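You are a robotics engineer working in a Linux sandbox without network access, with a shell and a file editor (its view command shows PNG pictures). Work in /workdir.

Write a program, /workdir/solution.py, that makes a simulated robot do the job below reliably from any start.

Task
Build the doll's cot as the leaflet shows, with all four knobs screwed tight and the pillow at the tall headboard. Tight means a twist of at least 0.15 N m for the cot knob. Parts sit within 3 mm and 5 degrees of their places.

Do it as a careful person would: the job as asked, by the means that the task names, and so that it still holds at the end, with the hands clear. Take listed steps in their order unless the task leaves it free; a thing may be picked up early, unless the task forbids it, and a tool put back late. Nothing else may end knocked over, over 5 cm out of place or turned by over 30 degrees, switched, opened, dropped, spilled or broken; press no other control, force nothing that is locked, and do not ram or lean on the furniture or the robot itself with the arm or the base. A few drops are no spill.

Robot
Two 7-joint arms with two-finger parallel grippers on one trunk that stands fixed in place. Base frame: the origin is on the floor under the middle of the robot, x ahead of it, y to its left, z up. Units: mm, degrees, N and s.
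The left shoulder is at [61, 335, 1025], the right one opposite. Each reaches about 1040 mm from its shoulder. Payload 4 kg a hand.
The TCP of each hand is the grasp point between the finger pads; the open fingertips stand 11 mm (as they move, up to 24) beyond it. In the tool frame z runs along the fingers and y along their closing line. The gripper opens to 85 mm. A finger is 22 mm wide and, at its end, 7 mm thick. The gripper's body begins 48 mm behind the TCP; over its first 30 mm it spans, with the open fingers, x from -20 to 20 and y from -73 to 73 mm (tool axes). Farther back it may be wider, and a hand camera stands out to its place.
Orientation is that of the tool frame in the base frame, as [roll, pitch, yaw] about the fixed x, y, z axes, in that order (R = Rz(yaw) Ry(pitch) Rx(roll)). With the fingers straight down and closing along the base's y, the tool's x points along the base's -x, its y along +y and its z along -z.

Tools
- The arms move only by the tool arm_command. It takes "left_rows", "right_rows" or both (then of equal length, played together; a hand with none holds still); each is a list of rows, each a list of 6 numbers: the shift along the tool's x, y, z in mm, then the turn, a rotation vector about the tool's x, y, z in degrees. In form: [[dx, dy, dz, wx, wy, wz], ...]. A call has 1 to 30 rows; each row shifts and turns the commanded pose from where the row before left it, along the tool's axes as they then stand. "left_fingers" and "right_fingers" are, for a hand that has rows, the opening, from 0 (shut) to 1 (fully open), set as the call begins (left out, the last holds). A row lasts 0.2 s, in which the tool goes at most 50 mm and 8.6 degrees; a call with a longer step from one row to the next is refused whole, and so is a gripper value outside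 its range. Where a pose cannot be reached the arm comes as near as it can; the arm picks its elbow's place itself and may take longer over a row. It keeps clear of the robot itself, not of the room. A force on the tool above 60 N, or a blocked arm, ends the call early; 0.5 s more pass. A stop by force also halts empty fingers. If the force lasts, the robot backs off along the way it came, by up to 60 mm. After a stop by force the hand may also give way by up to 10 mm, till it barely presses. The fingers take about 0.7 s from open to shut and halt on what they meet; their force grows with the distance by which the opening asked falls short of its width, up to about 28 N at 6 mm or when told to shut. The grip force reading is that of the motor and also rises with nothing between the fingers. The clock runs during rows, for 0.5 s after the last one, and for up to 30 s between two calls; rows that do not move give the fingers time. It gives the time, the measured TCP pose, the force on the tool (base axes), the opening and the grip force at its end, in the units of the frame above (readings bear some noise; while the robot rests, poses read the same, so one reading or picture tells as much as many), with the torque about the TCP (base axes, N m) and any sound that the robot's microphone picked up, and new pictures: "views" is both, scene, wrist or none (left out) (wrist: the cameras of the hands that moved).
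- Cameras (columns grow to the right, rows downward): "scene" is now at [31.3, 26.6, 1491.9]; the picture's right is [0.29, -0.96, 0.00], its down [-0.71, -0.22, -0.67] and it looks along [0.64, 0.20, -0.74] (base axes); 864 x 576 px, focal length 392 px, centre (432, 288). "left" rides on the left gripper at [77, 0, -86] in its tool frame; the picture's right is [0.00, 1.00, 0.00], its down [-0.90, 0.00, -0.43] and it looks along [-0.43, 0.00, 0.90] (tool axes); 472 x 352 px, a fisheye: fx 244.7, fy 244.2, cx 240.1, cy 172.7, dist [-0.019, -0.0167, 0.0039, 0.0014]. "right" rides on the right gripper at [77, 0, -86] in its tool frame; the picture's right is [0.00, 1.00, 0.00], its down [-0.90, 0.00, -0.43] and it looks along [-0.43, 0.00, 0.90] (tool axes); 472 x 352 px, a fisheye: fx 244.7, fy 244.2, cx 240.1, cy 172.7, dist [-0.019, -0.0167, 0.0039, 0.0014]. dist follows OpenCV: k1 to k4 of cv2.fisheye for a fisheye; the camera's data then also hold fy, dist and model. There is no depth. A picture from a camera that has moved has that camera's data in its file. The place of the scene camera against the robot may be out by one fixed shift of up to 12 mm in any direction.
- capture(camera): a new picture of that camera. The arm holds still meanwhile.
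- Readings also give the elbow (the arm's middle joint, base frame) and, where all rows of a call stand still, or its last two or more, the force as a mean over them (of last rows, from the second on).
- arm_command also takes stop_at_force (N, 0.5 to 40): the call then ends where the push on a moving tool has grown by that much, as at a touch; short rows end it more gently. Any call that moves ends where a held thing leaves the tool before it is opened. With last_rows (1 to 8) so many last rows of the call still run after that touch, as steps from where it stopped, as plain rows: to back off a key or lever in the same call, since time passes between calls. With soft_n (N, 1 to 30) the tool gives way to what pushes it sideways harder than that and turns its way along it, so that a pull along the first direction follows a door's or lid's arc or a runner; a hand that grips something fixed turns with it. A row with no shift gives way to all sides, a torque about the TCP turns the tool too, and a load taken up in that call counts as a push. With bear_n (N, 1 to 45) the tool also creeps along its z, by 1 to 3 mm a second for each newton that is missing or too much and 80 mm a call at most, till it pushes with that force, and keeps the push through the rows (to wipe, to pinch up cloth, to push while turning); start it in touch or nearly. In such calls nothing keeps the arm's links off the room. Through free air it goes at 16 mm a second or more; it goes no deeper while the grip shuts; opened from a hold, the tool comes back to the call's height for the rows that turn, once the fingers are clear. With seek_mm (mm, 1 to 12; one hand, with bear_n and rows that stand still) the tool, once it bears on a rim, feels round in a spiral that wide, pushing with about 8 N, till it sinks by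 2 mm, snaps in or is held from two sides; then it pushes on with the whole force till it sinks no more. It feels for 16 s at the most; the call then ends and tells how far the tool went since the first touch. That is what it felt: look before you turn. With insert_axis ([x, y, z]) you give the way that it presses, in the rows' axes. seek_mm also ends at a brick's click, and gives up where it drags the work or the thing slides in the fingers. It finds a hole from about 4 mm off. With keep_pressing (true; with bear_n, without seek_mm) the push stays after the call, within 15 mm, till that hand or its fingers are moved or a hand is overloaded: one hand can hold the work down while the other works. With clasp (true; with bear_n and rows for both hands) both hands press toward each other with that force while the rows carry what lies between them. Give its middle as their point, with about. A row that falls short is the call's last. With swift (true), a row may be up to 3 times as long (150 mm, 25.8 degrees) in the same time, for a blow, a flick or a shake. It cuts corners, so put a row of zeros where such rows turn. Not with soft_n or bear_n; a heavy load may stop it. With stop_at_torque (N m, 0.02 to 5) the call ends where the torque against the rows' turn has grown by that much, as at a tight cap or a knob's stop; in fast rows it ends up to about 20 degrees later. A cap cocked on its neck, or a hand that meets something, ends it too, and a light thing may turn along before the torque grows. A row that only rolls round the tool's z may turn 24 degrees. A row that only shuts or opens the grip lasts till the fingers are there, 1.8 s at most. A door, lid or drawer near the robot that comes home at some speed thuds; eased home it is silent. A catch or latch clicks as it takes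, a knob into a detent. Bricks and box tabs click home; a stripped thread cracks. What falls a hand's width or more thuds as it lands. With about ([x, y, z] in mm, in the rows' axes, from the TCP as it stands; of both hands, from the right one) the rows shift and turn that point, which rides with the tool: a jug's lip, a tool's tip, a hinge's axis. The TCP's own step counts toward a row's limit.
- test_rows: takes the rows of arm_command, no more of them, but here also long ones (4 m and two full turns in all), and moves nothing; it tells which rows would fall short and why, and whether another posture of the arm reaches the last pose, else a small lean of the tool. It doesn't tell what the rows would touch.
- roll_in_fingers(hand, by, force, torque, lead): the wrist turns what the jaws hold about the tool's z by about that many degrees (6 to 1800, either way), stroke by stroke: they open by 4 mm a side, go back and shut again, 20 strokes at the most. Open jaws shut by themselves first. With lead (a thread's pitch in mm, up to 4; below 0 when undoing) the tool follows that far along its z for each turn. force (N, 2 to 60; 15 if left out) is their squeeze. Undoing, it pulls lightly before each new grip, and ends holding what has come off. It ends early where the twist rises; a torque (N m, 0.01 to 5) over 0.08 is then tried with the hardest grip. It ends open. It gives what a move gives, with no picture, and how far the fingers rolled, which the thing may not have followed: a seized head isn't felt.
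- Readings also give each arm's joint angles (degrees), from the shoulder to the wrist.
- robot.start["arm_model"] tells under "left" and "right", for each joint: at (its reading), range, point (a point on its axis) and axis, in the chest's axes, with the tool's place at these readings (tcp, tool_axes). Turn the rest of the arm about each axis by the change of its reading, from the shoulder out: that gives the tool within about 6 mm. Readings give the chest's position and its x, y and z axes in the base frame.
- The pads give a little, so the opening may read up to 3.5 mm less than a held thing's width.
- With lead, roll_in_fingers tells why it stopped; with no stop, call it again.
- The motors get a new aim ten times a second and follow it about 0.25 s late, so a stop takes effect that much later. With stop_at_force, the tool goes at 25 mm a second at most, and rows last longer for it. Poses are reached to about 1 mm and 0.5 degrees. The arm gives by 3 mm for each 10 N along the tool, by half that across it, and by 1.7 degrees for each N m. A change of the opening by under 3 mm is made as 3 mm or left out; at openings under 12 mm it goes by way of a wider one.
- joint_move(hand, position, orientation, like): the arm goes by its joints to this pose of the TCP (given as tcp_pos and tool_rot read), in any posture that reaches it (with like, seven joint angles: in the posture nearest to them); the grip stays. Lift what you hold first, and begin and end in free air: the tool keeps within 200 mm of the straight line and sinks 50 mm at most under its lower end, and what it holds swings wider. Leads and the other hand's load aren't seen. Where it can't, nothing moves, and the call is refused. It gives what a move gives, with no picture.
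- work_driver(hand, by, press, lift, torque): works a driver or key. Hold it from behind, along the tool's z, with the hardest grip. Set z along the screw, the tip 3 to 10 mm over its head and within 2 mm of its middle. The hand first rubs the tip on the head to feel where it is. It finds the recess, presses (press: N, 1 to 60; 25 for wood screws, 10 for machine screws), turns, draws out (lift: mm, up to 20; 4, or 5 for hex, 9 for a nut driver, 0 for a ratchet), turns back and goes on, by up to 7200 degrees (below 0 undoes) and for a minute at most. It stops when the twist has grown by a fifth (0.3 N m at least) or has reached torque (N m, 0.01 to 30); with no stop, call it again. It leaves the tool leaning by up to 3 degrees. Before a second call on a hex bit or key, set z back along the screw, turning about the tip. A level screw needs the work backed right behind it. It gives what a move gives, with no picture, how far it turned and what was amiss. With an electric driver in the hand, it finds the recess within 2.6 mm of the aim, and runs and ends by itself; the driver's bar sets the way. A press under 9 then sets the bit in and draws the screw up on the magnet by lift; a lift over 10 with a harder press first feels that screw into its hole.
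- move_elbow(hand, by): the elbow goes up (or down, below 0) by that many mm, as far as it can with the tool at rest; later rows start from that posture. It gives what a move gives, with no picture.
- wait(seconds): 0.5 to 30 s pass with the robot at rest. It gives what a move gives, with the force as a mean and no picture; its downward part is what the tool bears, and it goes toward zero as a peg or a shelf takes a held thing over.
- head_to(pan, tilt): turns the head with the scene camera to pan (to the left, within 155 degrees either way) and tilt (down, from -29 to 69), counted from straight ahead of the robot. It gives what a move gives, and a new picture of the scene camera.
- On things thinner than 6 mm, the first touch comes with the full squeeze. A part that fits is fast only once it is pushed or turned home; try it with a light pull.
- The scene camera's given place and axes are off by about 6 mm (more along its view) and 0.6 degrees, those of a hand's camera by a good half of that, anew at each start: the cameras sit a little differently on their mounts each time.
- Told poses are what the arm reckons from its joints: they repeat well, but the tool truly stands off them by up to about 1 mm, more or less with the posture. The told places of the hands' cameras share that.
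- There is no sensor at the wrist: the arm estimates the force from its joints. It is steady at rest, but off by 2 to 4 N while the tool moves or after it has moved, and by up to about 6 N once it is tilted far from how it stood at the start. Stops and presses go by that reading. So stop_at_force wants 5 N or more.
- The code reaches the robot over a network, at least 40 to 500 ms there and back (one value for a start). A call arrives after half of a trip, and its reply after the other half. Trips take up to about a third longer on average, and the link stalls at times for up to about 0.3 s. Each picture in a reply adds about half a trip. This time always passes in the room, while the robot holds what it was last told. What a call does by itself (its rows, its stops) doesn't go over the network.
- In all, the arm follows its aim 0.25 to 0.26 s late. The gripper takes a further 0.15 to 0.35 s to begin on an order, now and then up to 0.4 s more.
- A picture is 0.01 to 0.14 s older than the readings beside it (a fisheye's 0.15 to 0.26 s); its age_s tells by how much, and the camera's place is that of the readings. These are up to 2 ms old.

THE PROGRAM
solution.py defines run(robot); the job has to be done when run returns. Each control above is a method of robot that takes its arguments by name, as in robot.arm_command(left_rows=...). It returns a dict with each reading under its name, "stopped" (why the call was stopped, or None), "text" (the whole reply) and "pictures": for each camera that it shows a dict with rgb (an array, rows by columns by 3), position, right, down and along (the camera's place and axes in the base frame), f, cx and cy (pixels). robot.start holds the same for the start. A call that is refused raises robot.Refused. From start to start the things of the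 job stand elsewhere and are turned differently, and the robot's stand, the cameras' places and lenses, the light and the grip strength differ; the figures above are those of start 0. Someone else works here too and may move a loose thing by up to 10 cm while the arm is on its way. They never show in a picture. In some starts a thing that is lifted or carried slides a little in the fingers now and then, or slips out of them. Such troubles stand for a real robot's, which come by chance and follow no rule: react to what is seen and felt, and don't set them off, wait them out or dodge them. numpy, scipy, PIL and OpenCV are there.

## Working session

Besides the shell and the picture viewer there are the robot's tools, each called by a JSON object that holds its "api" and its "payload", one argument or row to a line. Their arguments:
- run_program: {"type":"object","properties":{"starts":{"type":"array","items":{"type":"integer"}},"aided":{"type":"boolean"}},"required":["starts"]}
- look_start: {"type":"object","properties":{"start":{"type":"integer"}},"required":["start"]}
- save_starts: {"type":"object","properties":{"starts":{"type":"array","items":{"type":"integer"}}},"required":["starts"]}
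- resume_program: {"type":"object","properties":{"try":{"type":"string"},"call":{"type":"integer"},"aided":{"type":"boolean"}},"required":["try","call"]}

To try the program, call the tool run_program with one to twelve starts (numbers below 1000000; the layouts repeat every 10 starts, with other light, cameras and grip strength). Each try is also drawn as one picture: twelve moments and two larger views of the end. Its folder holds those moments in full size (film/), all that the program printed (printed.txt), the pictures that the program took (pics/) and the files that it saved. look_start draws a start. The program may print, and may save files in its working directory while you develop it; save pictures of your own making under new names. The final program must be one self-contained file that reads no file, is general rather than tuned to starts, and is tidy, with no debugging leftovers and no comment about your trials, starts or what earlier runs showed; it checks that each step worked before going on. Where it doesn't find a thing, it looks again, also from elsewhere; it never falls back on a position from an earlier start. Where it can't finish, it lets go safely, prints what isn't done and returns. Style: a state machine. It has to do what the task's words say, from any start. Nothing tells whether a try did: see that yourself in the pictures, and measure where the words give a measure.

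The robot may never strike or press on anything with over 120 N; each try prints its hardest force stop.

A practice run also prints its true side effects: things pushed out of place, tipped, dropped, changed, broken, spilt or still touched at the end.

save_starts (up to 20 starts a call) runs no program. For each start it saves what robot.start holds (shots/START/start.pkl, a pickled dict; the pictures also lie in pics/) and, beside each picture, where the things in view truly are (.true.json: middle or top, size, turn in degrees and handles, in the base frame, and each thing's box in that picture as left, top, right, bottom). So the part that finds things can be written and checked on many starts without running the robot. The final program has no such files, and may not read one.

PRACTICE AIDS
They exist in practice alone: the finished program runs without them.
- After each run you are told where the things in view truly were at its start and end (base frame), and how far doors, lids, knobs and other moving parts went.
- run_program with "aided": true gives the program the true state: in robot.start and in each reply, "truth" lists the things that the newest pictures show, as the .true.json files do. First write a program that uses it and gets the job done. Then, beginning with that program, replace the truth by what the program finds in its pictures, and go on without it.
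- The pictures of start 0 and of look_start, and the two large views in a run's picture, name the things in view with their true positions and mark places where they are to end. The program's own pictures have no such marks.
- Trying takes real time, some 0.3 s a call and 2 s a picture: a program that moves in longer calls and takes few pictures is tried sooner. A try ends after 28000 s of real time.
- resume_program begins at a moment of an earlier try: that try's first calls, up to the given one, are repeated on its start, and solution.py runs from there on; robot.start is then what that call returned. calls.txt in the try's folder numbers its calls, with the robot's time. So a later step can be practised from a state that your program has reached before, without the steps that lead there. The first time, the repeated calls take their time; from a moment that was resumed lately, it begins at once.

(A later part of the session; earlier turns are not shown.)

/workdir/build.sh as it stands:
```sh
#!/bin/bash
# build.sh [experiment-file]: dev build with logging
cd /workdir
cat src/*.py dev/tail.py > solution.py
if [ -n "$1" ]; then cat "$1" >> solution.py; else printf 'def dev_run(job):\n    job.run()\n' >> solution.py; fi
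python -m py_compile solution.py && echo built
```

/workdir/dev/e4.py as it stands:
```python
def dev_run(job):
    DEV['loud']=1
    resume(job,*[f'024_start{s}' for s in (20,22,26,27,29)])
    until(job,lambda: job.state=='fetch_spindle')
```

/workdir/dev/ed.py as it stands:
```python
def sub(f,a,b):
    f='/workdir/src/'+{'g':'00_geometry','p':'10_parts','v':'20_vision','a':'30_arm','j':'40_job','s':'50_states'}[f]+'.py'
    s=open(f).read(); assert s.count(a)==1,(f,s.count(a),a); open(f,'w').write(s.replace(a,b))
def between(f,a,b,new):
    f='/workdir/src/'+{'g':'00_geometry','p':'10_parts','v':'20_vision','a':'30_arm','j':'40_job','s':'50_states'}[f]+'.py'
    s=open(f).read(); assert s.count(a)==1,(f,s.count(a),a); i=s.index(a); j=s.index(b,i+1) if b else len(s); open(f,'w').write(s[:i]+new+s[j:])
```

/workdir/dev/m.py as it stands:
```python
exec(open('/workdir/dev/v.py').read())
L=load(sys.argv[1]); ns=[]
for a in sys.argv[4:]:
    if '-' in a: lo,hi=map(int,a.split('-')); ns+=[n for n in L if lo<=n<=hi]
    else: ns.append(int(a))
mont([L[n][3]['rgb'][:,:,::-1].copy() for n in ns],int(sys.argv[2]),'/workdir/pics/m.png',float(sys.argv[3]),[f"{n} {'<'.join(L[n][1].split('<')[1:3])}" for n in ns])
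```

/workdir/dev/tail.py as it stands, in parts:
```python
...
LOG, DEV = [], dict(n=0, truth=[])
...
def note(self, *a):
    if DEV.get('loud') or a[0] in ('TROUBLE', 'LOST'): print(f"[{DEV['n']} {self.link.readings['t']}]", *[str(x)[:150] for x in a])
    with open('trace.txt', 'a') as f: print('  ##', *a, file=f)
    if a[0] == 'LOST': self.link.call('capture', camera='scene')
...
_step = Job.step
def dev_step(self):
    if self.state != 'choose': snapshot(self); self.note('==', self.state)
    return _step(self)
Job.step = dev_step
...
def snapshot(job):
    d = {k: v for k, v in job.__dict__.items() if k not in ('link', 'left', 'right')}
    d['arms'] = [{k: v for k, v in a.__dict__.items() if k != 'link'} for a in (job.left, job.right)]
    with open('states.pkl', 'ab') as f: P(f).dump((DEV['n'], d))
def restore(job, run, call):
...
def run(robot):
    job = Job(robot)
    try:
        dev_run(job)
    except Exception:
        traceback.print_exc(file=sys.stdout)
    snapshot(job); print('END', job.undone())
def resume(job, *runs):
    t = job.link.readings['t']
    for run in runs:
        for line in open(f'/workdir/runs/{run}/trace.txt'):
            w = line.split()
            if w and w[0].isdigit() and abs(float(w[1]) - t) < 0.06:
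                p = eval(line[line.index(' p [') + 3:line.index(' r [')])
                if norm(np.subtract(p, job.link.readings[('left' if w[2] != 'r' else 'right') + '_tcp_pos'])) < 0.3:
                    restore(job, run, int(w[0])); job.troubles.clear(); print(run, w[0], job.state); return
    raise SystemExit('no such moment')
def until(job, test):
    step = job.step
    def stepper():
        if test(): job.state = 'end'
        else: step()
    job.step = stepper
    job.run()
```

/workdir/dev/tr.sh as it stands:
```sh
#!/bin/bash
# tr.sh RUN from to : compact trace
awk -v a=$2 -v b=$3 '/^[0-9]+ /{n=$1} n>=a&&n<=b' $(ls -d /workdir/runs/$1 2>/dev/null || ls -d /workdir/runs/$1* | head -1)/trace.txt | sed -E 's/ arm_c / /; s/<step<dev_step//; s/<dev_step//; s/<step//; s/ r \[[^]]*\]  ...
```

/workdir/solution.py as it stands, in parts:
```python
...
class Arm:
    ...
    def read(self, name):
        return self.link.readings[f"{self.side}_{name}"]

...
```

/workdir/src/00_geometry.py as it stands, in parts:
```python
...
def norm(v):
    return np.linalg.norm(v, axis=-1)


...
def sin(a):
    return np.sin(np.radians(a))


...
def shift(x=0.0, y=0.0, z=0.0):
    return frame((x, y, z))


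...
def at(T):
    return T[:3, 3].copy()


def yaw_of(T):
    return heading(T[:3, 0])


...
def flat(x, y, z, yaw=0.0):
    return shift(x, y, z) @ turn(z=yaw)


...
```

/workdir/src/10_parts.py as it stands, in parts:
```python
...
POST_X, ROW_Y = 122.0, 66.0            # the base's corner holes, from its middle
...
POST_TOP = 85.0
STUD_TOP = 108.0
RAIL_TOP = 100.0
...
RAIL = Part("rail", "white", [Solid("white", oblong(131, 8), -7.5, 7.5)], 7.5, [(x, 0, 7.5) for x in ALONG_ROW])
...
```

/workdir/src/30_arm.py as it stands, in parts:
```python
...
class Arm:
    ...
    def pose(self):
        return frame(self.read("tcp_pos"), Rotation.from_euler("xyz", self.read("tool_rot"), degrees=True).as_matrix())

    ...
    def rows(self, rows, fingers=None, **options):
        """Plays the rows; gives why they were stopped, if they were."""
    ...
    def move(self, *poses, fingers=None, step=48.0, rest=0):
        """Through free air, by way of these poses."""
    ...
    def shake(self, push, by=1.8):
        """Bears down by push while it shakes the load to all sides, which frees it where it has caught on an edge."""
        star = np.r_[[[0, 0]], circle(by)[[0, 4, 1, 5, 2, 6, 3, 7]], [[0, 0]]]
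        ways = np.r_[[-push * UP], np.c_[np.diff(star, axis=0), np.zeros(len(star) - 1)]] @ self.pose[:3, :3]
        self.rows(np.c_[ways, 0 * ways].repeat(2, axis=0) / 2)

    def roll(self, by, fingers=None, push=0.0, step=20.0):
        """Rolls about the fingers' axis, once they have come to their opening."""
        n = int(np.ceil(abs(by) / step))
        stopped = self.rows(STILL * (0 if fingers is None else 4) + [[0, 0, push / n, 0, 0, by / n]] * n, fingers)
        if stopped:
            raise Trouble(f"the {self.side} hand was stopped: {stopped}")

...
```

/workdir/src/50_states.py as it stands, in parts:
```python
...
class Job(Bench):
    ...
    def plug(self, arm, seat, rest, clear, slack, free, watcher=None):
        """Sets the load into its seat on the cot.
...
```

{"api": "resume_program", "payload": {
  "try": "024_start20",
  "call": 156,
  "aided": true
}}

```text
start 20: the program crashed; ended at 356 s after 0 calls; force stops 0; side effects: cot head is still touched; picture: runs/026_start20/film.png
truly, at the start (base frame, mm): cot base middle [803.0, 255.0, 764.0], turned -98.0 degrees; cot headboard middle [749.0, 549.0, 748.0], turned -168.0 degrees; cot footboard middle [829.0, -23.0, 748.0], turned -147.0 degrees; cot spindle middle [580.0, 565.0, 798.0], turned -90.0 degrees; cot spindle middle [580.0, 525.0, 798.0], turned -90.0 degrees; cot spindle middle [580.0, 485.0, 798.0], turned -90.0 degrees; cot spindle middle [580.0, 445.0, 798.0], turned -90.0 degrees; cot spindle middle [620.0, 565.0, 798.0], turned -90.0 degrees; cot spindle middle [620.0, 525.0, 798.0], turned -90.0 degrees; cot spindle middle [620.0, 485.0, 798.0], turned -90.0 degrees; cot spindle middle [620.0, 445.0, 798.0], turned -90.0 degrees; cot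 rail middle [555.0, 241.0, 747.0], turned -78.0 degrees; cot rail middle [632.0, 232.0, 747.0], turned 95.0 degrees; cot pillow middle [641.0, -93.0, 751.0], turned -64.0 degrees; cot knob middle [538.0, 73.0, 754.0], turned 165.0 degrees; cot knob middle [556.0, -6.0, 754.0], turned -109.0 degrees
truly, at the end (base frame, mm): cot base middle [621.0, 267.0, 764.0], turned -89.0 degrees; cot headboard middle [639.0, 2.0, 985.0], turned -91.0 degrees; cot footboard middle [620.0, 389.0, 820.0], turned 90.0 degrees; cot spindle middle [580.0, 565.0, 798.0], turned -90.0 degrees; cot spindle middle [580.0, 525.0, 798.0], turned -90.0 degrees; cot spindle middle [580.0, 485.0, 798.0], turned -90.0 degrees; cot spindle middle [580.0, 445.0, 798.0], turned -90.0 degrees; cot spindle middle [620.0, 565.0, 798.0], turned -90.0 degrees; cot spindle middle [620.0, 525.0, 798.0], turned -90.0 degrees; cot spindle middle [620.0, 485.0, 798.0], turned -90.0 degrees; cot spindle middle [620.0, 445.0, 798.0], turned -90.0 degrees; cot rail middle [535.0, 744.0, 747.0], turned 90.0 degrees; cot rail middle [582.0, 741.0, 747.0], turned -90.0 degrees; cot pillow middle [641.0, -93.0, 751.0], turned -64.0 degrees; cot knob middle [538.0, 73.0, 754.0], turned 165.0 degrees; cot knob middle [556.0, -6.0, 754.0], turned -109.0 degrees
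restored state of call 156
024_start20 156 set_board
Traceback (most recent call last):
  File "solution.py", line 1467, in run
    dev_run(job)
    ~~~~~~~^^^^^
  File "solution.py", line 1491, in dev_run
    until(job,lambda: job.state=='fetch_spindle')
    ~~~~~^^^^^^^^^^^^^^^^^^^^^^^^^^^^^^^^^^^^^^^^
  File "solution.py", line 1487, in until
    job.run()
    ~~~~~~~^^
  File "solution.py", line 944, in run
    self.step()
    ~~~~~~~~~^^
  File "solution.py", line 1485, in stepper
    else: step()
          ~~~~^^
  File "solution.py", line 1443, in dev_step
    if self.state != 'choose': snapshot(self); self.note('==', self.state)
                               ~~~~~~~~^^^^^^
  File "solution.py", line 1454, in snapshot
    with open('states.pkl', 'ab') as f: P(f).dump((DEV['n'], d))
                                        ~~~~~~~~~^^^^^^^^^^^^^^^
AttributeError: Can't get local object 'until.<locals>.stepper'
Traceback (most recent call last):
  File "solution.py", line 1470, in run
    snapshot(job); print('END', job.undone())
    ~~~~~~~~^^^^^
  File "solution.py", line 1454, in snapshot
    with open('states.pkl', 'ab') as f: P(f).dump((DEV['n'], d))
                                        ~~~~~~~~~^^^^^^^^^^^^^^^
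AttributeError: Can't get local object 'until.<locals>.stepper'
```

```bash
cd /workdir && python - <<'E'
s=open('dev/tail.py').read()
s=s[:s.index('def until(')]+"def until(job, test):\n    DEV['until'] = test\n    job.run()\n"
s=s.replace("def dev_step(self):\n","def dev_step(self):\n    if DEV.get('until') and DEV['until'](): snapshot(self); self.state = 'end'; return\n")
open('dev/tail.py','w').write(s)
E
./build.sh dev/e4.py; wc -l solution.py src/*
```

```text
built
  1488 solution.py
   113 src/00_geometry.py
   164 src/10_parts.py
   202 src/20_vision.py
   188 src/30_arm.py
   220 src/40_job.py
   510 src/50_states.py
  2885 total
```

{"api": "resume_program", "payload": {
  "try": "024_start20",
  "call": 156,
  "aided": true
}}

```text
start 20: the program ran to its end; ended at 402 s after 23 calls; force stops 0; side effects: none; picture: runs/027_start20/film.png
truly, at the start (base frame, mm): cot base middle [803.0, 255.0, 764.0], turned -98.0 degrees; cot headboard middle [749.0, 549.0, 748.0], turned -168.0 degrees; cot footboard middle [829.0, -23.0, 748.0], turned -147.0 degrees; cot spindle middle [580.0, 565.0, 798.0], turned -90.0 degrees; cot spindle middle [580.0, 525.0, 798.0], turned -90.0 degrees; cot spindle middle [580.0, 485.0, 798.0], turned -90.0 degrees; cot spindle middle [580.0, 445.0, 798.0], turned -90.0 degrees; cot spindle middle [620.0, 565.0, 798.0], turned -90.0 degrees; cot spindle middle [620.0, 525.0, 798.0], turned -90.0 degrees; cot spindle middle [620.0, 485.0, 798.0], turned -90.0 degrees; cot spindle middle [620.0, 445.0, 798.0], turned -90.0 degrees; cot rail middle [555.0, 241.0, 747.0], turned -78.0 degrees; cot rail middle [632.0, 232.0, 747.0], turned 95.0 degrees; cot pillow middle [641.0, -93.0, 751.0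], turned -64.0 degrees; cot knob middle [538.0, 73.0, 754.0], turned 165.0 degrees; cot knob middle [556.0, -6.0, 754.0], turned -109.0 degrees
truly, at the end (base frame, mm): cot base middle [621.0, 267.0, 764.0], turned -89.0 degrees; cot headboard middle [622.0, 145.0, 829.0], turned -90.0 degrees; cot footboard middle [620.0, 389.0, 820.0], turned 90.0 degrees; cot spindle middle [580.0, 565.0, 798.0], turned -90.0 degrees; cot spindle middle [580.0, 525.0, 798.0], turned -90.0 degrees; cot spindle middle [580.0, 485.0, 798.0], turned -90.0 degrees; cot spindle middle [580.0, 445.0, 798.0], turned -90.0 degrees; cot spindle middle [620.0, 565.0, 798.0], turned -90.0 degrees; cot spindle middle [620.0, 525.0, 798.0], turned -90.0 degrees; cot spindle middle [620.0, 485.0, 798.0], turned -90.0 degrees; cot spindle middle [620.0, 445.0, 798.0], turned -90.0 degrees; cot rail middle [535.0, 744.0, 747.0], turned 90.0 degrees; cot rail middle [582.0, 741.0, 747.0], turned -90.0 degrees; cot pillow middle [641.0, -93.0, 751.0], turned -64.0 degrees; cot knob middle [538.0, 73.0, 754.0], turned 165.0 degrees; cot knob middle [556.0, -6.0, 754.0], turned -109.0 degrees
restored state of call 156
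024_start20 156 set_board
[156 355.6] == set_board
[160 365.2] headboard slid 0.6
[163 370.4] headboard in hand [-0.28 -0.   -0.42  0.    0.14 -0.  ] 0.92
[168 380.4] high [0.4 0.4 0. ]
[170 383.4] == press_board
[178 400.9] press [ 0.44  0.51 -1.33] [ 0.24  5.81 -1.23] [-1.9, -1.4, 5.4]
END ['spindles (8)', 'rails (2)', 'knobs (4)', 'pillow (1)']
```

{"api": "resume_program", "payload": {
  "try": "024_start27",
  "call": 149,
  "aided": true
}}

```text
start 27: the program crashed; ended at 331 s after 0 calls; force stops 0; side effects: cot head is still touched; picture: runs/028_start27/film.png
truly, at the start (base frame, mm): cot base middle [807.0, 230.0, 764.0], turned 98.0 degrees; cot headboard middle [752.0, 539.0, 748.0], turned -165.0 degrees; cot footboard middle [823.0, -25.0, 748.0], turned -154.0 degrees; cot spindle middle [580.0, 565.0, 798.0], turned -90.0 degrees; cot spindle middle [580.0, 525.0, 798.0], turned -90.0 degrees; cot spindle middle [580.0, 485.0, 798.0], turned -90.0 degrees; cot spindle middle [580.0, 445.0, 798.0], turned -90.0 degrees; cot spindle middle [620.0, 565.0, 798.0], turned -90.0 degrees; cot spindle middle [620.0, 525.0, 798.0], turned -90.0 degrees; cot spindle middle [620.0, 485.0, 798.0], turned -90.0 degrees; cot spindle middle [620.0, 445.0, 798.0], turned -90.0 degrees; cot rail middle [535.0, 215.0, 747.0], turned -89.0 degrees; cot rail middle [577.0, 261.0, 747.0], turned -93.0 degrees; cot pillow middle [652.0, -94.0, 751.0], turned 44.0 degrees; cot knob middle [643.0, 18.0, 754.0], turned -72.0 degrees; cot knob middle [572.0, -35.0, 754.0], turned -175.0 degrees
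truly, at the end (base frame, mm): cot base middle [625.0, 265.0, 764.0], turned 92.0 degrees; cot headboard middle [637.0, 2.0, 980.0], turned -88.0 degrees; cot footboard middle [622.0, 387.0, 820.0], turned 91.0 degrees; cot spindle middle [580.0, 565.0, 798.0], turned -90.0 degrees; cot spindle middle [580.0, 525.0, 798.0], turned -90.0 degrees; cot spindle middle [580.0, 485.0, 798.0], turned -90.0 degrees; cot spindle middle [580.0, 445.0, 798.0], turned -90.0 degrees; cot spindle middle [620.0, 565.0, 798.0], turned -90.0 degrees; cot spindle middle [620.0, 525.0, 798.0], turned -90.0 degrees; cot spindle middle [620.0, 485.0, 798.0], turned -90.0 degrees; cot spindle middle [620.0, 445.0, 798.0], turned -90.0 degrees; cot rail middle [585.0, 741.0, 747.0], turned 90.0 degrees; cot rail middle [538.0, 742.0, 747.0], turned 90.0 degrees; cot pillow middle [652.0, -94.0, 751.0], turned 44.0 degrees; cot knob middle [643.0, 18.0, 754.0], turned -72.0 degrees; cot knob middle [572.0, -35.0, 754.0], turned -175.0 degrees
no such moment
```

```bash
cd /workdir && grep -h "## press" runs/024_start*/trace.txt | cut -c1-120; python - <<'E'
s=open('dev/tail.py').read()
i=s.index('def resume('); j=s.index('def until(')
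s=s[:i]+'''def resume(job, *runs):
    t, best = job.link.readings['t'], []
    for run in runs:
        for line in open(f'/workdir/runs/{run}/trace.txt'):
            w = line.split()
            if w and w[0].isdigit() and abs(float(w[1]) - t) < 30:
                p = eval(line[line.index(' p [') + 3:line.index(' r [')])
                best.append((norm(np.subtract(p, job.link.readings[('left' if w[2] != 'r' else 'right') + '_tcp_pos'])) + abs(float(w[1]) - t) / 2, run, int(w[0])))
    miss, run, n = min(best)
    restore(job, run, n); job.troubles.clear(); print(run, n, job.state, round(miss, 2))
'''+s[j:]
open('dev/tail.py','w').write(s)
E
./build.sh dev/e4.py; grep -E "^14[789] " runs/024_start27/trace.txt | cut -c1-150; sed -n 145,152p runs/024_start27/calls.txt | cut -c1-150
```

```text
  ## press [ 0.12  0.06 -1.02] [ 0.52  0.36 -1.12] [0.6, 2.1, 3.9]
  ## press [ 0.83 -0.12 -0.4 ] [ 2.03  0.28 -0.1 ] [0.8, 1.8, 1.9]
  ## press [ 0.51  0.61 -0.77] [ 0.51  5.31 -0.37] [-3.1, -0.9, 1.7]
  ## press [-0.08  0.51 -1.23] [ 0.52  1.31 -1.23] [-1.6, 0.2, 3.2]
  ## press [0.41 0.45 0.15] [0.71 0.55 0.15] [0.2, -1.2, -0.4]
  ## press [ 0.05  0.36 -0.61] [-0.15  0.26 -0.61] [-0.6, -1.4, 3.3]
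  ## press [-0.4   0.68  0.11] [ 0.5   0.98 -0.09] [-1.2, -1.0, 3.8]
  ## press [ 0.53 -0.02 -1.07] [ 1.23  4.68 -1.17] [0.4, 2.1, 1.4]
  ## press [0.32 0.26 0.44] [2.92 0.36 0.54] [0.4, 0.9, 0.2]
  ## press [ 0.03 -0.72  0.44] [ 1.13 -0.12  0.34] [-0.1, -0.2, 3.4]
  ## press [ 0.12 -0.66 -0.33] [ 3.52 -0.26 -0.23] [-0.8, -0.3, 1.8]
  ## press [ 0.25  0.11 -0.53] [ 0.95  0.51 -0.33] [-1.2, 0.5, 0.9]
  ## press [-0.11  0.11 -1.31] [-0.21  5.31 -0.61] [0.1, -0.2, 2.6]
  ## press [-0.21  0.08 -1.23] [-0.01  0.18 -1.33] [-1.5, -0.5, 3.4]
  ## press [ 0.39 -0.17 -0.12] [ 1.09 -0.07 -0.02] [-1.7, 0.5, 1.2]
  ## press [-0.84  0.11 -0.29] [-0.54  0.41 -0.39] [0.5, -0.9, 1.5]
  ## press [ 0.22  0.65 -0.17] [1.82 0.65 0.13] [0.3, 0.2, 0.0]
  ## press [ 0.24 -0.17  0.18] [2.94 0.23 0.18] [0.1, -1.5, -0.2]
  ## press [-0.    0.19  0.18] [1.2  0.89 0.28] [0.0, -0.1, 2.3]
built
147 325.5 l arm_c view<hand_over<step<dev_step {'views': 'wrist'} p [636.4, 120.9, 991.8] r [179.8, -28.0, -89.6] F [-2.3, 0.4, 0.8] M [0.13, -0.32, 0
148 329.6 l joint swing<home<hand_over<step<dev_step  p [439.2, 470.5, 1080.2] r [179.8, -0.1, 0.0] F [-0.9, -0.2, 0.4] M [0.03, -0.2, -0.13] op 36.3 
149 330.9 r arm_c move<hand_over<step<dev_step  p [632.6, -27.2, 1015.1] r [-139.3, -15.5, -11.0] F [0.3, -0.2, 0.1] M [-0.09, 0.09, 0.11] op 7.9 23.5
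145 322.3 s arm_command
146 324.5 s arm_command
147 325.5 s arm_command
148 329.6 s joint_move
149 330.9 s arm_command
150 335.0 s arm_command
151 336.8 s arm_command
152 338.1 s arm_command
```

{"api": "resume_program", "payload": {
  "try": "024_start27",
  "call": 149,
  "aided": true
}}

```text
start 27: the program ran to its end; ended at 379 s after 26 calls; force stops 0; side effects: none; picture: runs/029_start27/film.png
truly, at the start (base frame, mm): cot base middle [807.0, 230.0, 764.0], turned 98.0 degrees; cot headboard middle [752.0, 539.0, 748.0], turned -165.0 degrees; cot footboard middle [823.0, -25.0, 748.0], turned -154.0 degrees; cot spindle middle [580.0, 565.0, 798.0], turned -90.0 degrees; cot spindle middle [580.0, 525.0, 798.0], turned -90.0 degrees; cot spindle middle [580.0, 485.0, 798.0], turned -90.0 degrees; cot spindle middle [580.0, 445.0, 798.0], turned -90.0 degrees; cot spindle middle [620.0, 565.0, 798.0], turned -90.0 degrees; cot spindle middle [620.0, 525.0, 798.0], turned -90.0 degrees; cot spindle middle [620.0, 485.0, 798.0], turned -90.0 degrees; cot spindle middle [620.0, 445.0, 798.0], turned -90.0 degrees; cot rail middle [535.0, 215.0, 747.0], turned -89.0 degrees; cot rail middle [577.0, 261.0, 747.0], turned -93.0 degrees; cot pillow middle [652.0, -94.0, 751.0], turned 44.0 degrees; cot knob middle [643.0, 18.0, 754.0], turned -72.0 degrees; cot knob middle [572.0, -35.0, 754.0], turned -175.0 degrees
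truly, at the end (base frame, mm): cot base middle [625.0, 265.0, 764.0], turned 92.0 degrees; cot headboard middle [629.0, 143.0, 828.0], turned -89.0 degrees; cot footboard middle [622.0, 387.0, 820.0], turned 92.0 degrees; cot spindle middle [580.0, 565.0, 798.0], turned -90.0 degrees; cot spindle middle [580.0, 525.0, 798.0], turned -90.0 degrees; cot spindle middle [580.0, 485.0, 798.0], turned -90.0 degrees; cot spindle middle [580.0, 445.0, 798.0], turned -90.0 degrees; cot spindle middle [620.0, 565.0, 798.0], turned -90.0 degrees; cot spindle middle [620.0, 525.0, 798.0], turned -90.0 degrees; cot spindle middle [620.0, 485.0, 798.0], turned -90.0 degrees; cot spindle middle [620.0, 445.0, 798.0], turned -90.0 degrees; cot rail middle [585.0, 741.0, 747.0], turned 90.0 degrees; cot rail middle [538.0, 742.0, 747.0], turned 90.0 degrees; cot pillow middle [652.0, -94.0, 751.0], turned 44.0 degrees; cot knob middle [643.0, 18.0, 754.0], turned -72.0 degrees; cot knob middle [572.0, -35.0, 754.0], turned -175.0 degrees
restored state of call 149
024_start27 149 set_board 0.33
[149 330.9] == set_board
[153 340.4] headboard slid -1.1
[156 345.2] headboard in hand [ 0.9   0.    0.92  0.    0.34 -0.  ] 0.91
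[164 358.7] high [ 0.3 -0.2 -0. ]
[166 361.5] == press_board
[174 377.6] press [-0.01  0.53 -1.07] [ 0.69  5.13 -0.97] [0.9, -1.8, 0.2]
END ['spindles (8)', 'rails (2)', 'knobs (4)', 'pillow (1)']
```

```bash
cd /workdir && cat > dev/e5.py <<'E'
def dev_run(job):
    global SEARCH
    DEV['loud']=1
    resume(job,*[f'024_start{s}' for s in (22,26)])
    arm=job.left
    seat = flat(0, ROW_Y, RAIL_TOP - RAIL.height, yaw_of(arm.held))
    for miss in [(0,0),(0,0),(0.8,0),(0,0.8),(-0.8,0),(0,-0.8),(1.5,0),(0,1.5),(-1.2,-1.2)]:
        SEARCH=(miss,); print('---',miss)
        try:
            job.plug(arm, seat, shift(7, 0, STUD_TOP - POST_TOP) @ seat, STUD_TOP - POST_TOP + 3, 1.5, (0, 1, 5))
            arm.shake(-4.0,1.0)
            arm.move(shift(z=35)@arm.pose,step=4)
        except Trouble as t: print(t)
E
./build.sh dev/e5.py
```

```text
built
```

{"api": "resume_program", "payload": {
  "try": "024_start26",
  "call": 451,
  "aided": true
}}

```text
start 26: the program ran to its end; ended at 1151 s after 140 calls; force stops 0; side effects: cot rail is still touched; picture: runs/030_start26/film.png
truly, at the start (base frame, mm): cot base middle [779.0, 288.0, 764.0], turned 2.0 degrees; cot headboard middle [736.0, 548.0, 748.0], turned 168.0 degrees; cot footboard middle [809.0, -13.0, 748.0], turned -162.0 degrees; cot spindle middle [580.0, 565.0, 798.0], turned -90.0 degrees; cot spindle middle [580.0, 525.0, 798.0], turned -90.0 degrees; cot spindle middle [580.0, 485.0, 798.0], turned -90.0 degrees; cot spindle middle [580.0, 445.0, 798.0], turned -90.0 degrees; cot spindle middle [620.0, 565.0, 798.0], turned -90.0 degrees; cot spindle middle [620.0, 525.0, 798.0], turned -90.0 degrees; cot spindle middle [620.0, 485.0, 798.0], turned -90.0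 degrees; cot spindle middle [620.0, 445.0, 798.0], turned -90.0 degrees; cot rail middle [533.0, 266.0, 747.0], turned -91.0 degrees; cot rail middle [599.0, 286.0, 747.0], turned -82.0 degrees; cot pillow middle [644.0, -87.0, 751.0], turned -179.0 degrees; cot knob middle [616.0, 0.0, 754.0], turned -24.0 degrees; cot knob middle [542.0, 33.0, 754.0], turned -62.0 degrees
truly, at the end (base frame, mm): cot base middle [621.0, 266.0, 764.0], turned -89.0 degrees; cot headboard middle [623.0, 144.0, 828.0], turned -89.0 degrees; cot footboard middle [617.0, 388.0, 820.0], turned 91.0 degrees; cot spindle middle [553.0, 336.0, 814.0], turned -76.0 degrees; cot spindle middle [555.0, 240.0, 814.0], turned -89.0 degrees; cot spindle middle [685.0, 339.0, 814.0], turned -88.0 degrees; cot spindle middle [687.0, 244.0, 814.0], turned -89.0 degrees; cot spindle middle [554.0, 288.0, 814.0], turned -89.0 degrees; cot spindle middle [557.0, 192.0, 814.0], turned -89.0 degrees; cot spindle middle [686.0, 291.0, 814.0], turned -89.0 degrees; cot spindle middle [689.0, 195.0, 814.0], turned -57.0 degrees; cot rail middle [555.0, 262.0, 913.0], turned 91.0 degrees; cot rail middle [686.0, 267.0, 864.0], turned 91.0 degrees; cot pillow middle [644.0, -87.0, 751.0], turned -179.0 degrees; cot knob middle [616.0, 0.0, 754.0], turned -24.0 degrees; cot knob middle [613.0, 87.0, 754.0], turned -71.0 degrees
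restored state of call 451
024_start26 451 set_rail 0.36
--- (0, 0)
[455 861.1] rail slid -0.8
[456 862.1] rail in hand [-0.1   0.05 -0.   -0.   -0.    0.05] 0.79
[459 868.5] high [-0.1  0.3 11.6]
[461 876.4] high [-0.   0.7  0.5]
--- (0, 0)
[467 890.8] rail slid -0.2
[468 891.8] rail in hand [ 0.37  0.02 -0.    0.    0.   -0.07] 0.8
[472 899.1] high [ 0.3  0.3 15.1]
[474 905.7] high [ 0.6  0.2 14.6]
[476 913.8] high [0.5 1.1 0.2]
--- (0.8, 0)
[482 928.5] rail slid -0.4
[483 929.5] rail in hand [-0.25  0.01  0.    0.   -0.    0.08] 0.76
[490 940.9] high [-0.2  0.2 12.4]
[492 947.5] high [-0.   0.1 12. ]
[494 954.1] high [ 0.1  0.2 12. ]
the rail does not go into its place
--- (0, 0.8)
[499 962.6] rail slid -0.0
[500 963.6] rail in hand [ 0.45 -0.09  0.   -0.   -0.   -0.04] 0.79
[504 970.3] high [ 0.   0.1 18.9]
[506 977.5] high [-0.3 -0.3 11.2]
[508 984.1] high [ 0.6  0.3 11.5]
the rail does not go into its place
--- (-0.8, 0)
[513 992.9] rail slid -0.9
[514 993.9] rail in hand [-0.11  0.05  0.   -0.    0.    0.04] 0.74
[521 1004.1] high [ 0.9 -0.4 23.1]
[523 1010.8] high [ 0.7 -0.7 23.2]
[525 1017.5] high [ 0.8 -1.1 23.3]
the rail does not go into its place
--- (0, -0.8)
[530 1026.0] rail slid -0.1
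[531 1027.2] rail in hand [-0.2  -0.01  0.   -0.    0.    0.04] 0.76
[538 1038.3] high [-0.9 -0.3 15.4]
[540 1044.8] high [ 0.  -0.5 15.2]
[542 1052.1] high [ 0.3 -0.2  7.4]
the rail does not go into its place
--- (1.5, 0)
[547 1060.5] rail slid -0.1
[548 1061.5] rail in hand [ 0.07 -0.06  0.    0.   -0.   -0.02] 0.82
[555 1072.0] high [-0.3 -0.2 18.8]
[557 1079.8] high [ 0.3 -0.2  7.6]
[559 1086.5] high [0.3 0.3 7.2]
the rail does not go into its place
--- (0, 1.5)
[565 1096.3] rail slid -0.6
[566 1097.3] rail in hand [ 0.33  0.08  0.    0.   -0.    0.06] 0.84
[572 1106.6] high [ 0.3 -0.1 19. ]
[574 1114.0] high [ 0.5 -0.3 11.4]
[576 1120.8] high [1.3 0.2 7.4]
the rail does not go into its place
--- (-1.2, -1.2)
[581 1129.1] rail slid -0.8
[582 1130.1] rail in hand [-0.18  0.01  0.   -0.    0.   -0.03] 0.84
[586 1136.4] high [ 0.5 -0.4 22.8]
[588 1142.9] high [ 0.8 -0.3 23. ]
[590 1149.4] high [ 0.9 -0.3 23. ]
the rail does not go into its place
END ['rails (1)', 'knobs (4)', 'pillow (1)']
```

```bash
cd /workdir/dev && python - <<'E'
from ed import *
between('a','    def shake(self','    def roll(self','''    def work_down(self, depth, by=1.3, rate=0.16):
        """Sinks slowly while it wanders to all sides, so that the load finds its way over edges, till it is held up."""
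        start, k = self.pose, np.arange(int(depth / rate) + 1)
        ways = np.diff(np.c_[by * sin(45 * k), by * sin(30 * k), -rate * k], axis=0) @ start[:3, :3]
        for i in range(0, len(ways), 24):
            stopped = self.rows(np.c_[ways, 0 * ways][i:i + 24], stop_at_force=18)
            lag = self.pose[2, 3] - start[2, 3] + rate * min(i + 24, len(ways))
            if stopped or lag > 3:
                break

''')
between('s','            for shaken in range(3):','            arm.move(shift(z=clear) @ arm.pose, step=10)','''            arm.work_down(clear + 3, *self.dither)
            self.note('high', (at(arm.pose) - at(goal)).round(1), arm.read('force'))
            if arm.pose[2, 3] - goal[2, 3] < slack:
                return
''')
E
cd ..; cat > dev/e5.py <<'E'
def dev_run(job):
    global SEARCH
    DEV['loud']=1
    resume(job,*[f'024_start{s}' for s in (22,26)])
    arm=job.left; job.dither=(1.3,0.16)
    seat = flat(0, ROW_Y, RAIL_TOP - RAIL.height, yaw_of(arm.held))
    for miss in [(0,0),(0,0),(0.8,0),(0,0.8),(-0.8,0),(0,-0.8),(1.5,0),(0,1.5),(-1.2,-1.2)]:
        SEARCH=(miss,); print('---',miss)
        try:
            job.plug(arm, seat, shift(7, 0, STUD_TOP - POST_TOP) @ seat, STUD_TOP - POST_TOP + 2, 1.5, (0, 1, 5))
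            arm.move(shift(z=35)@arm.pose,step=4)
        except Trouble as t: print(t)
E
./build.sh dev/e5.py
```

```text
built
```

{"api": "resume_program", "payload": {
  "try": "024_start26",
  "call": 451,
  "aided": true
}}

```text
start 26: the program ran to its end; ended at 1234 s after 141 calls; force stops 0; side effects: cot rail is still touched; picture: runs/031_start26/film.png
truly, at the start (base frame, mm): cot base middle [779.0, 288.0, 764.0], turned 2.0 degrees; cot headboard middle [736.0, 548.0, 748.0], turned 168.0 degrees; cot footboard middle [809.0, -13.0, 748.0], turned -162.0 degrees; cot spindle middle [580.0, 565.0, 798.0], turned -90.0 degrees; cot spindle middle [580.0, 525.0, 798.0], turned -90.0 degrees; cot spindle middle [580.0, 485.0, 798.0], turned -90.0 degrees; cot spindle middle [580.0, 445.0, 798.0], turned -90.0 degrees; cot spindle middle [620.0, 565.0, 798.0], turned -90.0 degrees; cot spindle middle [620.0, 525.0, 798.0], turned -90.0 degrees; cot spindle middle [620.0, 485.0, 798.0], turned -90.0 degrees; cot spindle middle [620.0, 445.0, 798.0], turned -90.0 degrees; cot rail middle [533.0, 266.0, 747.0], turned -91.0 degrees; cot rail middle [599.0, 286.0, 747.0], turned -82.0 degrees; cot pillow middle [644.0, -87.0, 751.0], turned -179.0 degrees; cot knob middle [616.0, 0.0, 754.0], turned -24.0 degrees; cot knob middle [542.0, 33.0, 754.0], turned -62.0 degrees
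truly, at the end (base frame, mm): cot base middle [619.0, 266.0, 764.0], turned -89.0 degrees; cot headboard middle [621.0, 143.0, 829.0], turned -89.0 degrees; cot footboard middle [617.0, 388.0, 820.0], turned 91.0 degrees; cot spindle middle [552.0, 337.0, 814.0], turned -76.0 degrees; cot spindle middle [553.0, 241.0, 814.0], turned -90.0 degrees; cot spindle middle [684.0, 339.0, 814.0], turned -89.0 degrees; cot spindle middle [686.0, 243.0, 814.0], turned -90.0 degrees; cot spindle middle [553.0, 289.0, 814.0], turned -89.0 degrees; cot spindle middle [554.0, 193.0, 814.0], turned -89.0 degrees; cot spindle middle [685.0, 291.0, 814.0], turned -90.0 degrees; cot spindle middle [686.0, 195.0, 814.0], turned -57.0 degrees; cot rail middle [553.0, 262.0, 891.0], turned 91.0 degrees; cot rail middle [685.0, 267.0, 865.0], turned 91.0 degrees; cot pillow middle [644.0, -87.0, 751.0], turned -179.0 degrees; cot knob middle [616.0, 0.0, 754.0], turned -24.0 degrees; cot knob middle [613.0, 87.0, 754.0], turned -71.0 degrees
restored state of call 451
024_start26 451 set_rail 0.36
--- (0, 0)
[455 861.1] rail slid -0.8
[456 862.1] rail in hand [-0.12  0.05  0.   -0.   -0.    0.07] 0.79
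[470 911.5] high [0.2 1.2 0.5] [-3.1, 2.1, 18.4]
--- (0, 0)
[475 921.0] rail slid 0.1
[476 922.0] rail in hand [ 0.09  0.04 -0.    0.    0.    0.  ] 0.81
[483 948.7] high [ 0.4  0.1 15.3] [-3.2, 0.9, 18.1]
the rail does not go into its place
--- (0.8, 0)
[488 957.4] rail slid 0.0
[489 958.4] rail in hand [-0.   -0.03  0.    0.   -0.   -0.01] 0.81
[500 994.4] high [-0.1  0.1 11.8] [-3.7, -1.1, 20.2]
the rail does not go into its place
--- (0, 0.8)
[506 1004.2] rail slid -0.4
[507 1005.2] rail in hand [ 0.62  0.02  0.   -0.    0.    0.03] 0.79
[518 1041.3] high [ 0.6 -0.4 11.2] [-1.9, -0.6, 19.7]
the rail does not go into its place
--- (-0.8, 0)
[523 1049.8] rail slid -0.6
[524 1050.9] rail in hand [-0.01 -0.03 -0.    0.    0.    0.02] 0.76
[532 1070.0] high [ 0.5 -0.1 22.4] [-1.7, 0.9, 11.5]
the rail does not go into its place
--- (0, -0.8)
[536 1077.3] rail slid -0.5
[537 1078.3] rail in hand [-0.51  0.02  0.    0.   -0.   -0.02] 0.71
[548 1114.3] high [ 0.9 -0.9  9.8] [0.2, 0.0, 16.0]
the rail does not go into its place
--- (1.5, 0)
[553 1122.8] rail slid -0.1
[554 1123.8] rail in hand [-0.09 -0.06  0.    0.    0.   -0.02] 0.78
[566 1165.5] high [ 0.9 -0.9  7.6] [-1.4, 0.1, 19.0]
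the rail does not go into its place
--- (0, 1.5)
[571 1173.9] rail slid -0.2
[572 1174.9] rail in hand [ 0.8   0.02  0.   -0.   -0.    0.08] 0.82
[576 1189.2] high [ 0.4  0.9 22.6] [-1.7, 0.5, 14.4]
the rail does not go into its place
--- (-1.2, -1.2)
[582 1198.8] rail slid -0.6
[583 1199.8] rail in hand [-0.84  0.05 -0.    0.    0.   -0.12] 0.82
[591 1232.1] high [ 0.  -0.2 11.4] [-3.7, 0.1, 21.2]
the rail does not go into its place
END ['rails (1)', 'knobs (4)', 'pillow (1)']
```

```bash
cd /workdir && python dev/m.py 031_start26 2 2 453-456 472-476; dev/tr.sh 031 451 484 170 | grep -v truth
```

```text
452 855.2 l move<travel<hover<plug  p [553.5, 271.4, 927.9] F [0.6, 0.4, -1.4] op 16.0 40.0 j [18, 32, 18, 87, -10, 63, -89]  
453 856.2 l view<hover<plug {'views': 'wrist'} p [553.3, 271.8, 927.9] F [0.4, 0.5, -1.4] op 16.0 39.9 j [18, 32, 18, 87, -10, 63, -89]  
     fit cot s=0.94 at [620.7  265.83 772.93] yaw 91.32 d [0.23 0.51 0.   0.   0.   0.07]
454 857.7 l move<settle<plug  p [555.0, 271.0, 924.1] F [0.8, -0.4, -1.6] op 16.0 40.0 j [18, 32, 18, 87, -10, 63, -89]  
455 861.1 l slide<feel<plug {'stop_at_force': 7} p [554.9, 271.4, 906.0] F [0.2, -0.5, 0.4] op 16.0 39.6 j [18, 34, 18, 88, -11, 60, -89] stopped in row 13 (left hand): t
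  ## rail slid -0.8
456 862.1 l view<plug {'views': 'wrist'} p [555.1, 271.4, 906.0] F [0.5, -0.6, -0.1] op 16.0 40.1 j [18, 34, 18, 88, -11, 60, -89]  
     fit rail s=0.79 at [555.07 271.7  888.43] yaw -88.55 d [-0.12  0.05  0.   -0.   -0.    0.07]
  ## rail in hand [-0.12  0.05  0.   -0.   -0.    0.07] 0.79
     fit cot s=0.95 at [620.54 265.71 772.93] yaw 91.29 d [-0.12  0.16  0.    0.    0.   -0.03]
457 863.8 l move<plug  p [554.8, 263.1, 908.4] F [0.4, 0.7, -0.2] op 16.0 39.6 j [19, 34, 18, 88, -11, 61, -90]  
458 865.0 l move<settle<plug  p [554.4, 264.3, 907.3] F [0.6, 0.3, -0.5] op 16.0 39.6 j [18, 34, 18, 88, -11, 60, -90]  
459 866.2 l move<settle<plug  p [554.4, 264.5, 908.3] F [0.7, 0.2, -0.6] op 16.0 39.6 j [18, 33, 18, 89, -11, 60, -89]  
460 867.4 l move<settle<plug  p [554.7, 263.4, 908.2] F [0.6, 0.5, -0.7] op 16.0 39.6 j [19, 34, 18, 88, -11, 61, -90]  
461 868.6 l move<settle<plug  p [554.7, 263.4, 908.3] F [0.6, 0.3, -0.6] op 16.0 39.8 j [19, 34, 18, 88, -11, 60, -90]  
462 869.8 l move<settle<plug  p [554.5, 264.1, 908.3] F [0.2, 0.5, -0.7] op 16.0 39.7 j [19, 33, 18, 89, -11, 60, -90]  
463 875.5 l work_down<plug {'stop_at_force': 18} p [554.6, 264.3, 903.5] F [-0.6, 0.0, -1.2] op 16.0 39.5 j [19, 34, 18, 89, -11, 59, -90]  
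464 881.1 l work_down<plug {'stop_at_force': 18} p [554.6, 264.5, 898.2] F [-1.4, 0.5, 0.0] op 16.0 39.7 j [19, 34, 18, 89, -11, 58, -90]  
465 886.7 l work_down<plug {'stop_at_force': 18} p [554.2, 264.8, 893.6] F [-0.2, 0.7, -0.5] op 16.0 40.1 j [18, 34, 18, 90, -11, 58, -89]  
466 892.4 l work_down<plug {'stop_at_force': 18} p [554.6, 265.0, 887.9] F [0.1, 0.1, -1.6] op 16.0 40.0 j [18, 35, 17, 90, -12, 57, -89]  
467 898.0 l work_down<plug {'stop_at_force': 18} p [554.5, 265.0, 883.6] F [-0.4, 0.0, 0.5] op 16.0 40.0 j [18, 35, 17, 90, -12, 56, -89]  
468 903.6 l work_down<plug {'stop_at_force': 18} p [554.4, 265.3, 883.6] F [-1.1, 1.9, 8.0] op 16.0 39.6 j [18, 35, 17, 90, -12, 56, -89]  
469 909.3 l work_down<plug {'stop_at_force': 18} p [554.7, 265.2, 883.6] F [-3.4, 1.6, 15.4] op 16.0 39.6 j [18, 35, 17, 90, -12, 56, -89]  
470 911.5 l work_down<plug {'stop_at_force': 18} p [554.8, 265.1, 883.5] F [-3.1, 2.1, 18.4] op 16.0 39.9 j [18, 35, 18, 90, -12, 56, -89]  
  ## high [0.2 1.2 0.5] [-3.1, 2.1, 18.4]
471 914.1 l move  p [553.7, 264.7, 908.3] F [1.1, -0.1, -1.4] op 16.0 39.3 j [19, 33, 18, 89, -11, 60, -90]  
472 915.1 l move<travel<hover<plug  p [554.4, 270.8, 925.7] F [1.0, -1.6, -1.6] op 16.0 39.2 j [18, 32, 18, 87, -11, 63, -89]  
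473 916.1 l view<hover<plug {'views': 'wrist'} p [554.3, 270.6, 925.6] F [1.0, -1.5, -1.6] op 16.0 39.6 j [18, 32, 18, 87, -11, 63, -89]  
     fit cot s=0.95 at [619.55 265.58 772.93] yaw 91.44 d [-0.1   1.    0.    0.    0.    0.15]
474 917.6 l move<settle<plug  p [554.2, 270.7, 924.4] F [0.9, -1.4, -1.4] op 16.0 39.3 j [18, 32, 18, 87, -11, 63, -89]  
475 921.0 l slide<feel<plug {'stop_at_force': 7} p [553.8, 271.5, 906.1] F [1.3, -1.4, 0.7] op 16.0 39.4 j [18, 34, 18, 88, -11, 60, -88] stopped in row 13 (left hand): t
  ## rail slid 0.1
476 922.0 l view<plug {'views': 'wrist'} p [553.9, 271.5, 906.1] F [1.5, -1.4, 0.4] op 16.0 39.8 j [18, 34, 18, 88, -11, 60, -88]  
     fit rail s=0.81 at [553.88 271.71 888.43] yaw -88.64 d [ 0.09  0.04 -0.    0.    0.    0.  ]
  ## rail in hand [ 0.09  0.04 -0.    0.    0.    0.  ] 0.81
     fit cot s=0.94 at [619.56 265.38 772.93] yaw 91.47 d [-0.2  -0.01  0.    0.    0.    0.03]
477 923.7 l move<plug  p [553.6, 263.3, 908.2] F [0.7, 0.2, -1.6] op 16.0 39.4 j [19, 33, 18, 89, -11, 60, -90]  
478 924.9 l move<settle<plug  p [553.4, 263.2, 907.8] F [-0.1, 0.0, -0.9] op 16.0 39.9 j [19, 33, 18, 88, -11, 60, -90]  
479 926.2 l move<settle<plug  p [553.4, 263.2, 907.9] F [-0.3, -0.2, -0.9] op 16.0 39.8 j [19, 33, 18, 88, -11, 60, -90]  
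480 931.8 l work_down<plug {'stop_at_force': 18} p [553.3, 263.4, 903.7] F [1.3, -0.3, -1.3] op 16.0 39.9 j [19, 34, 18, 89, -11, 60, -89]  
481 937.5 l work_down<plug {'stop_at_force': 18} p [553.3, 263.1, 898.9] F [1.6, 0.7, -1.0] op 16.0 40.1 j [19, 34, 18, 89, -12, 59, -89]  
482 943.1 l work_down<plug {'stop_at_force': 18} p [553.8, 263.2, 898.6] F [-0.3, 0.6, 10.3] op 16.0 39.9 j [19, 34, 18, 89, -12, 58, -89]  
483 948.7 l work_down<plug {'stop_at_force': 18} p [553.9, 263.6, 898.4] F [-3.2, 0.9, 18.1] op 16.0 39.8 j [19, 34, 18, 89, -12, 58, -89]  
  ## high [ 0.4  0.1 15.3] [-3.2, 0.9, 18.1]
484 950.3 l move<plug  p [553.5, 263.2, 914.0] F [-0.5, -1.3, -0.3] op 16.0 40.0 j [19, 33, 18, 88, -11, 61, -90]  
```

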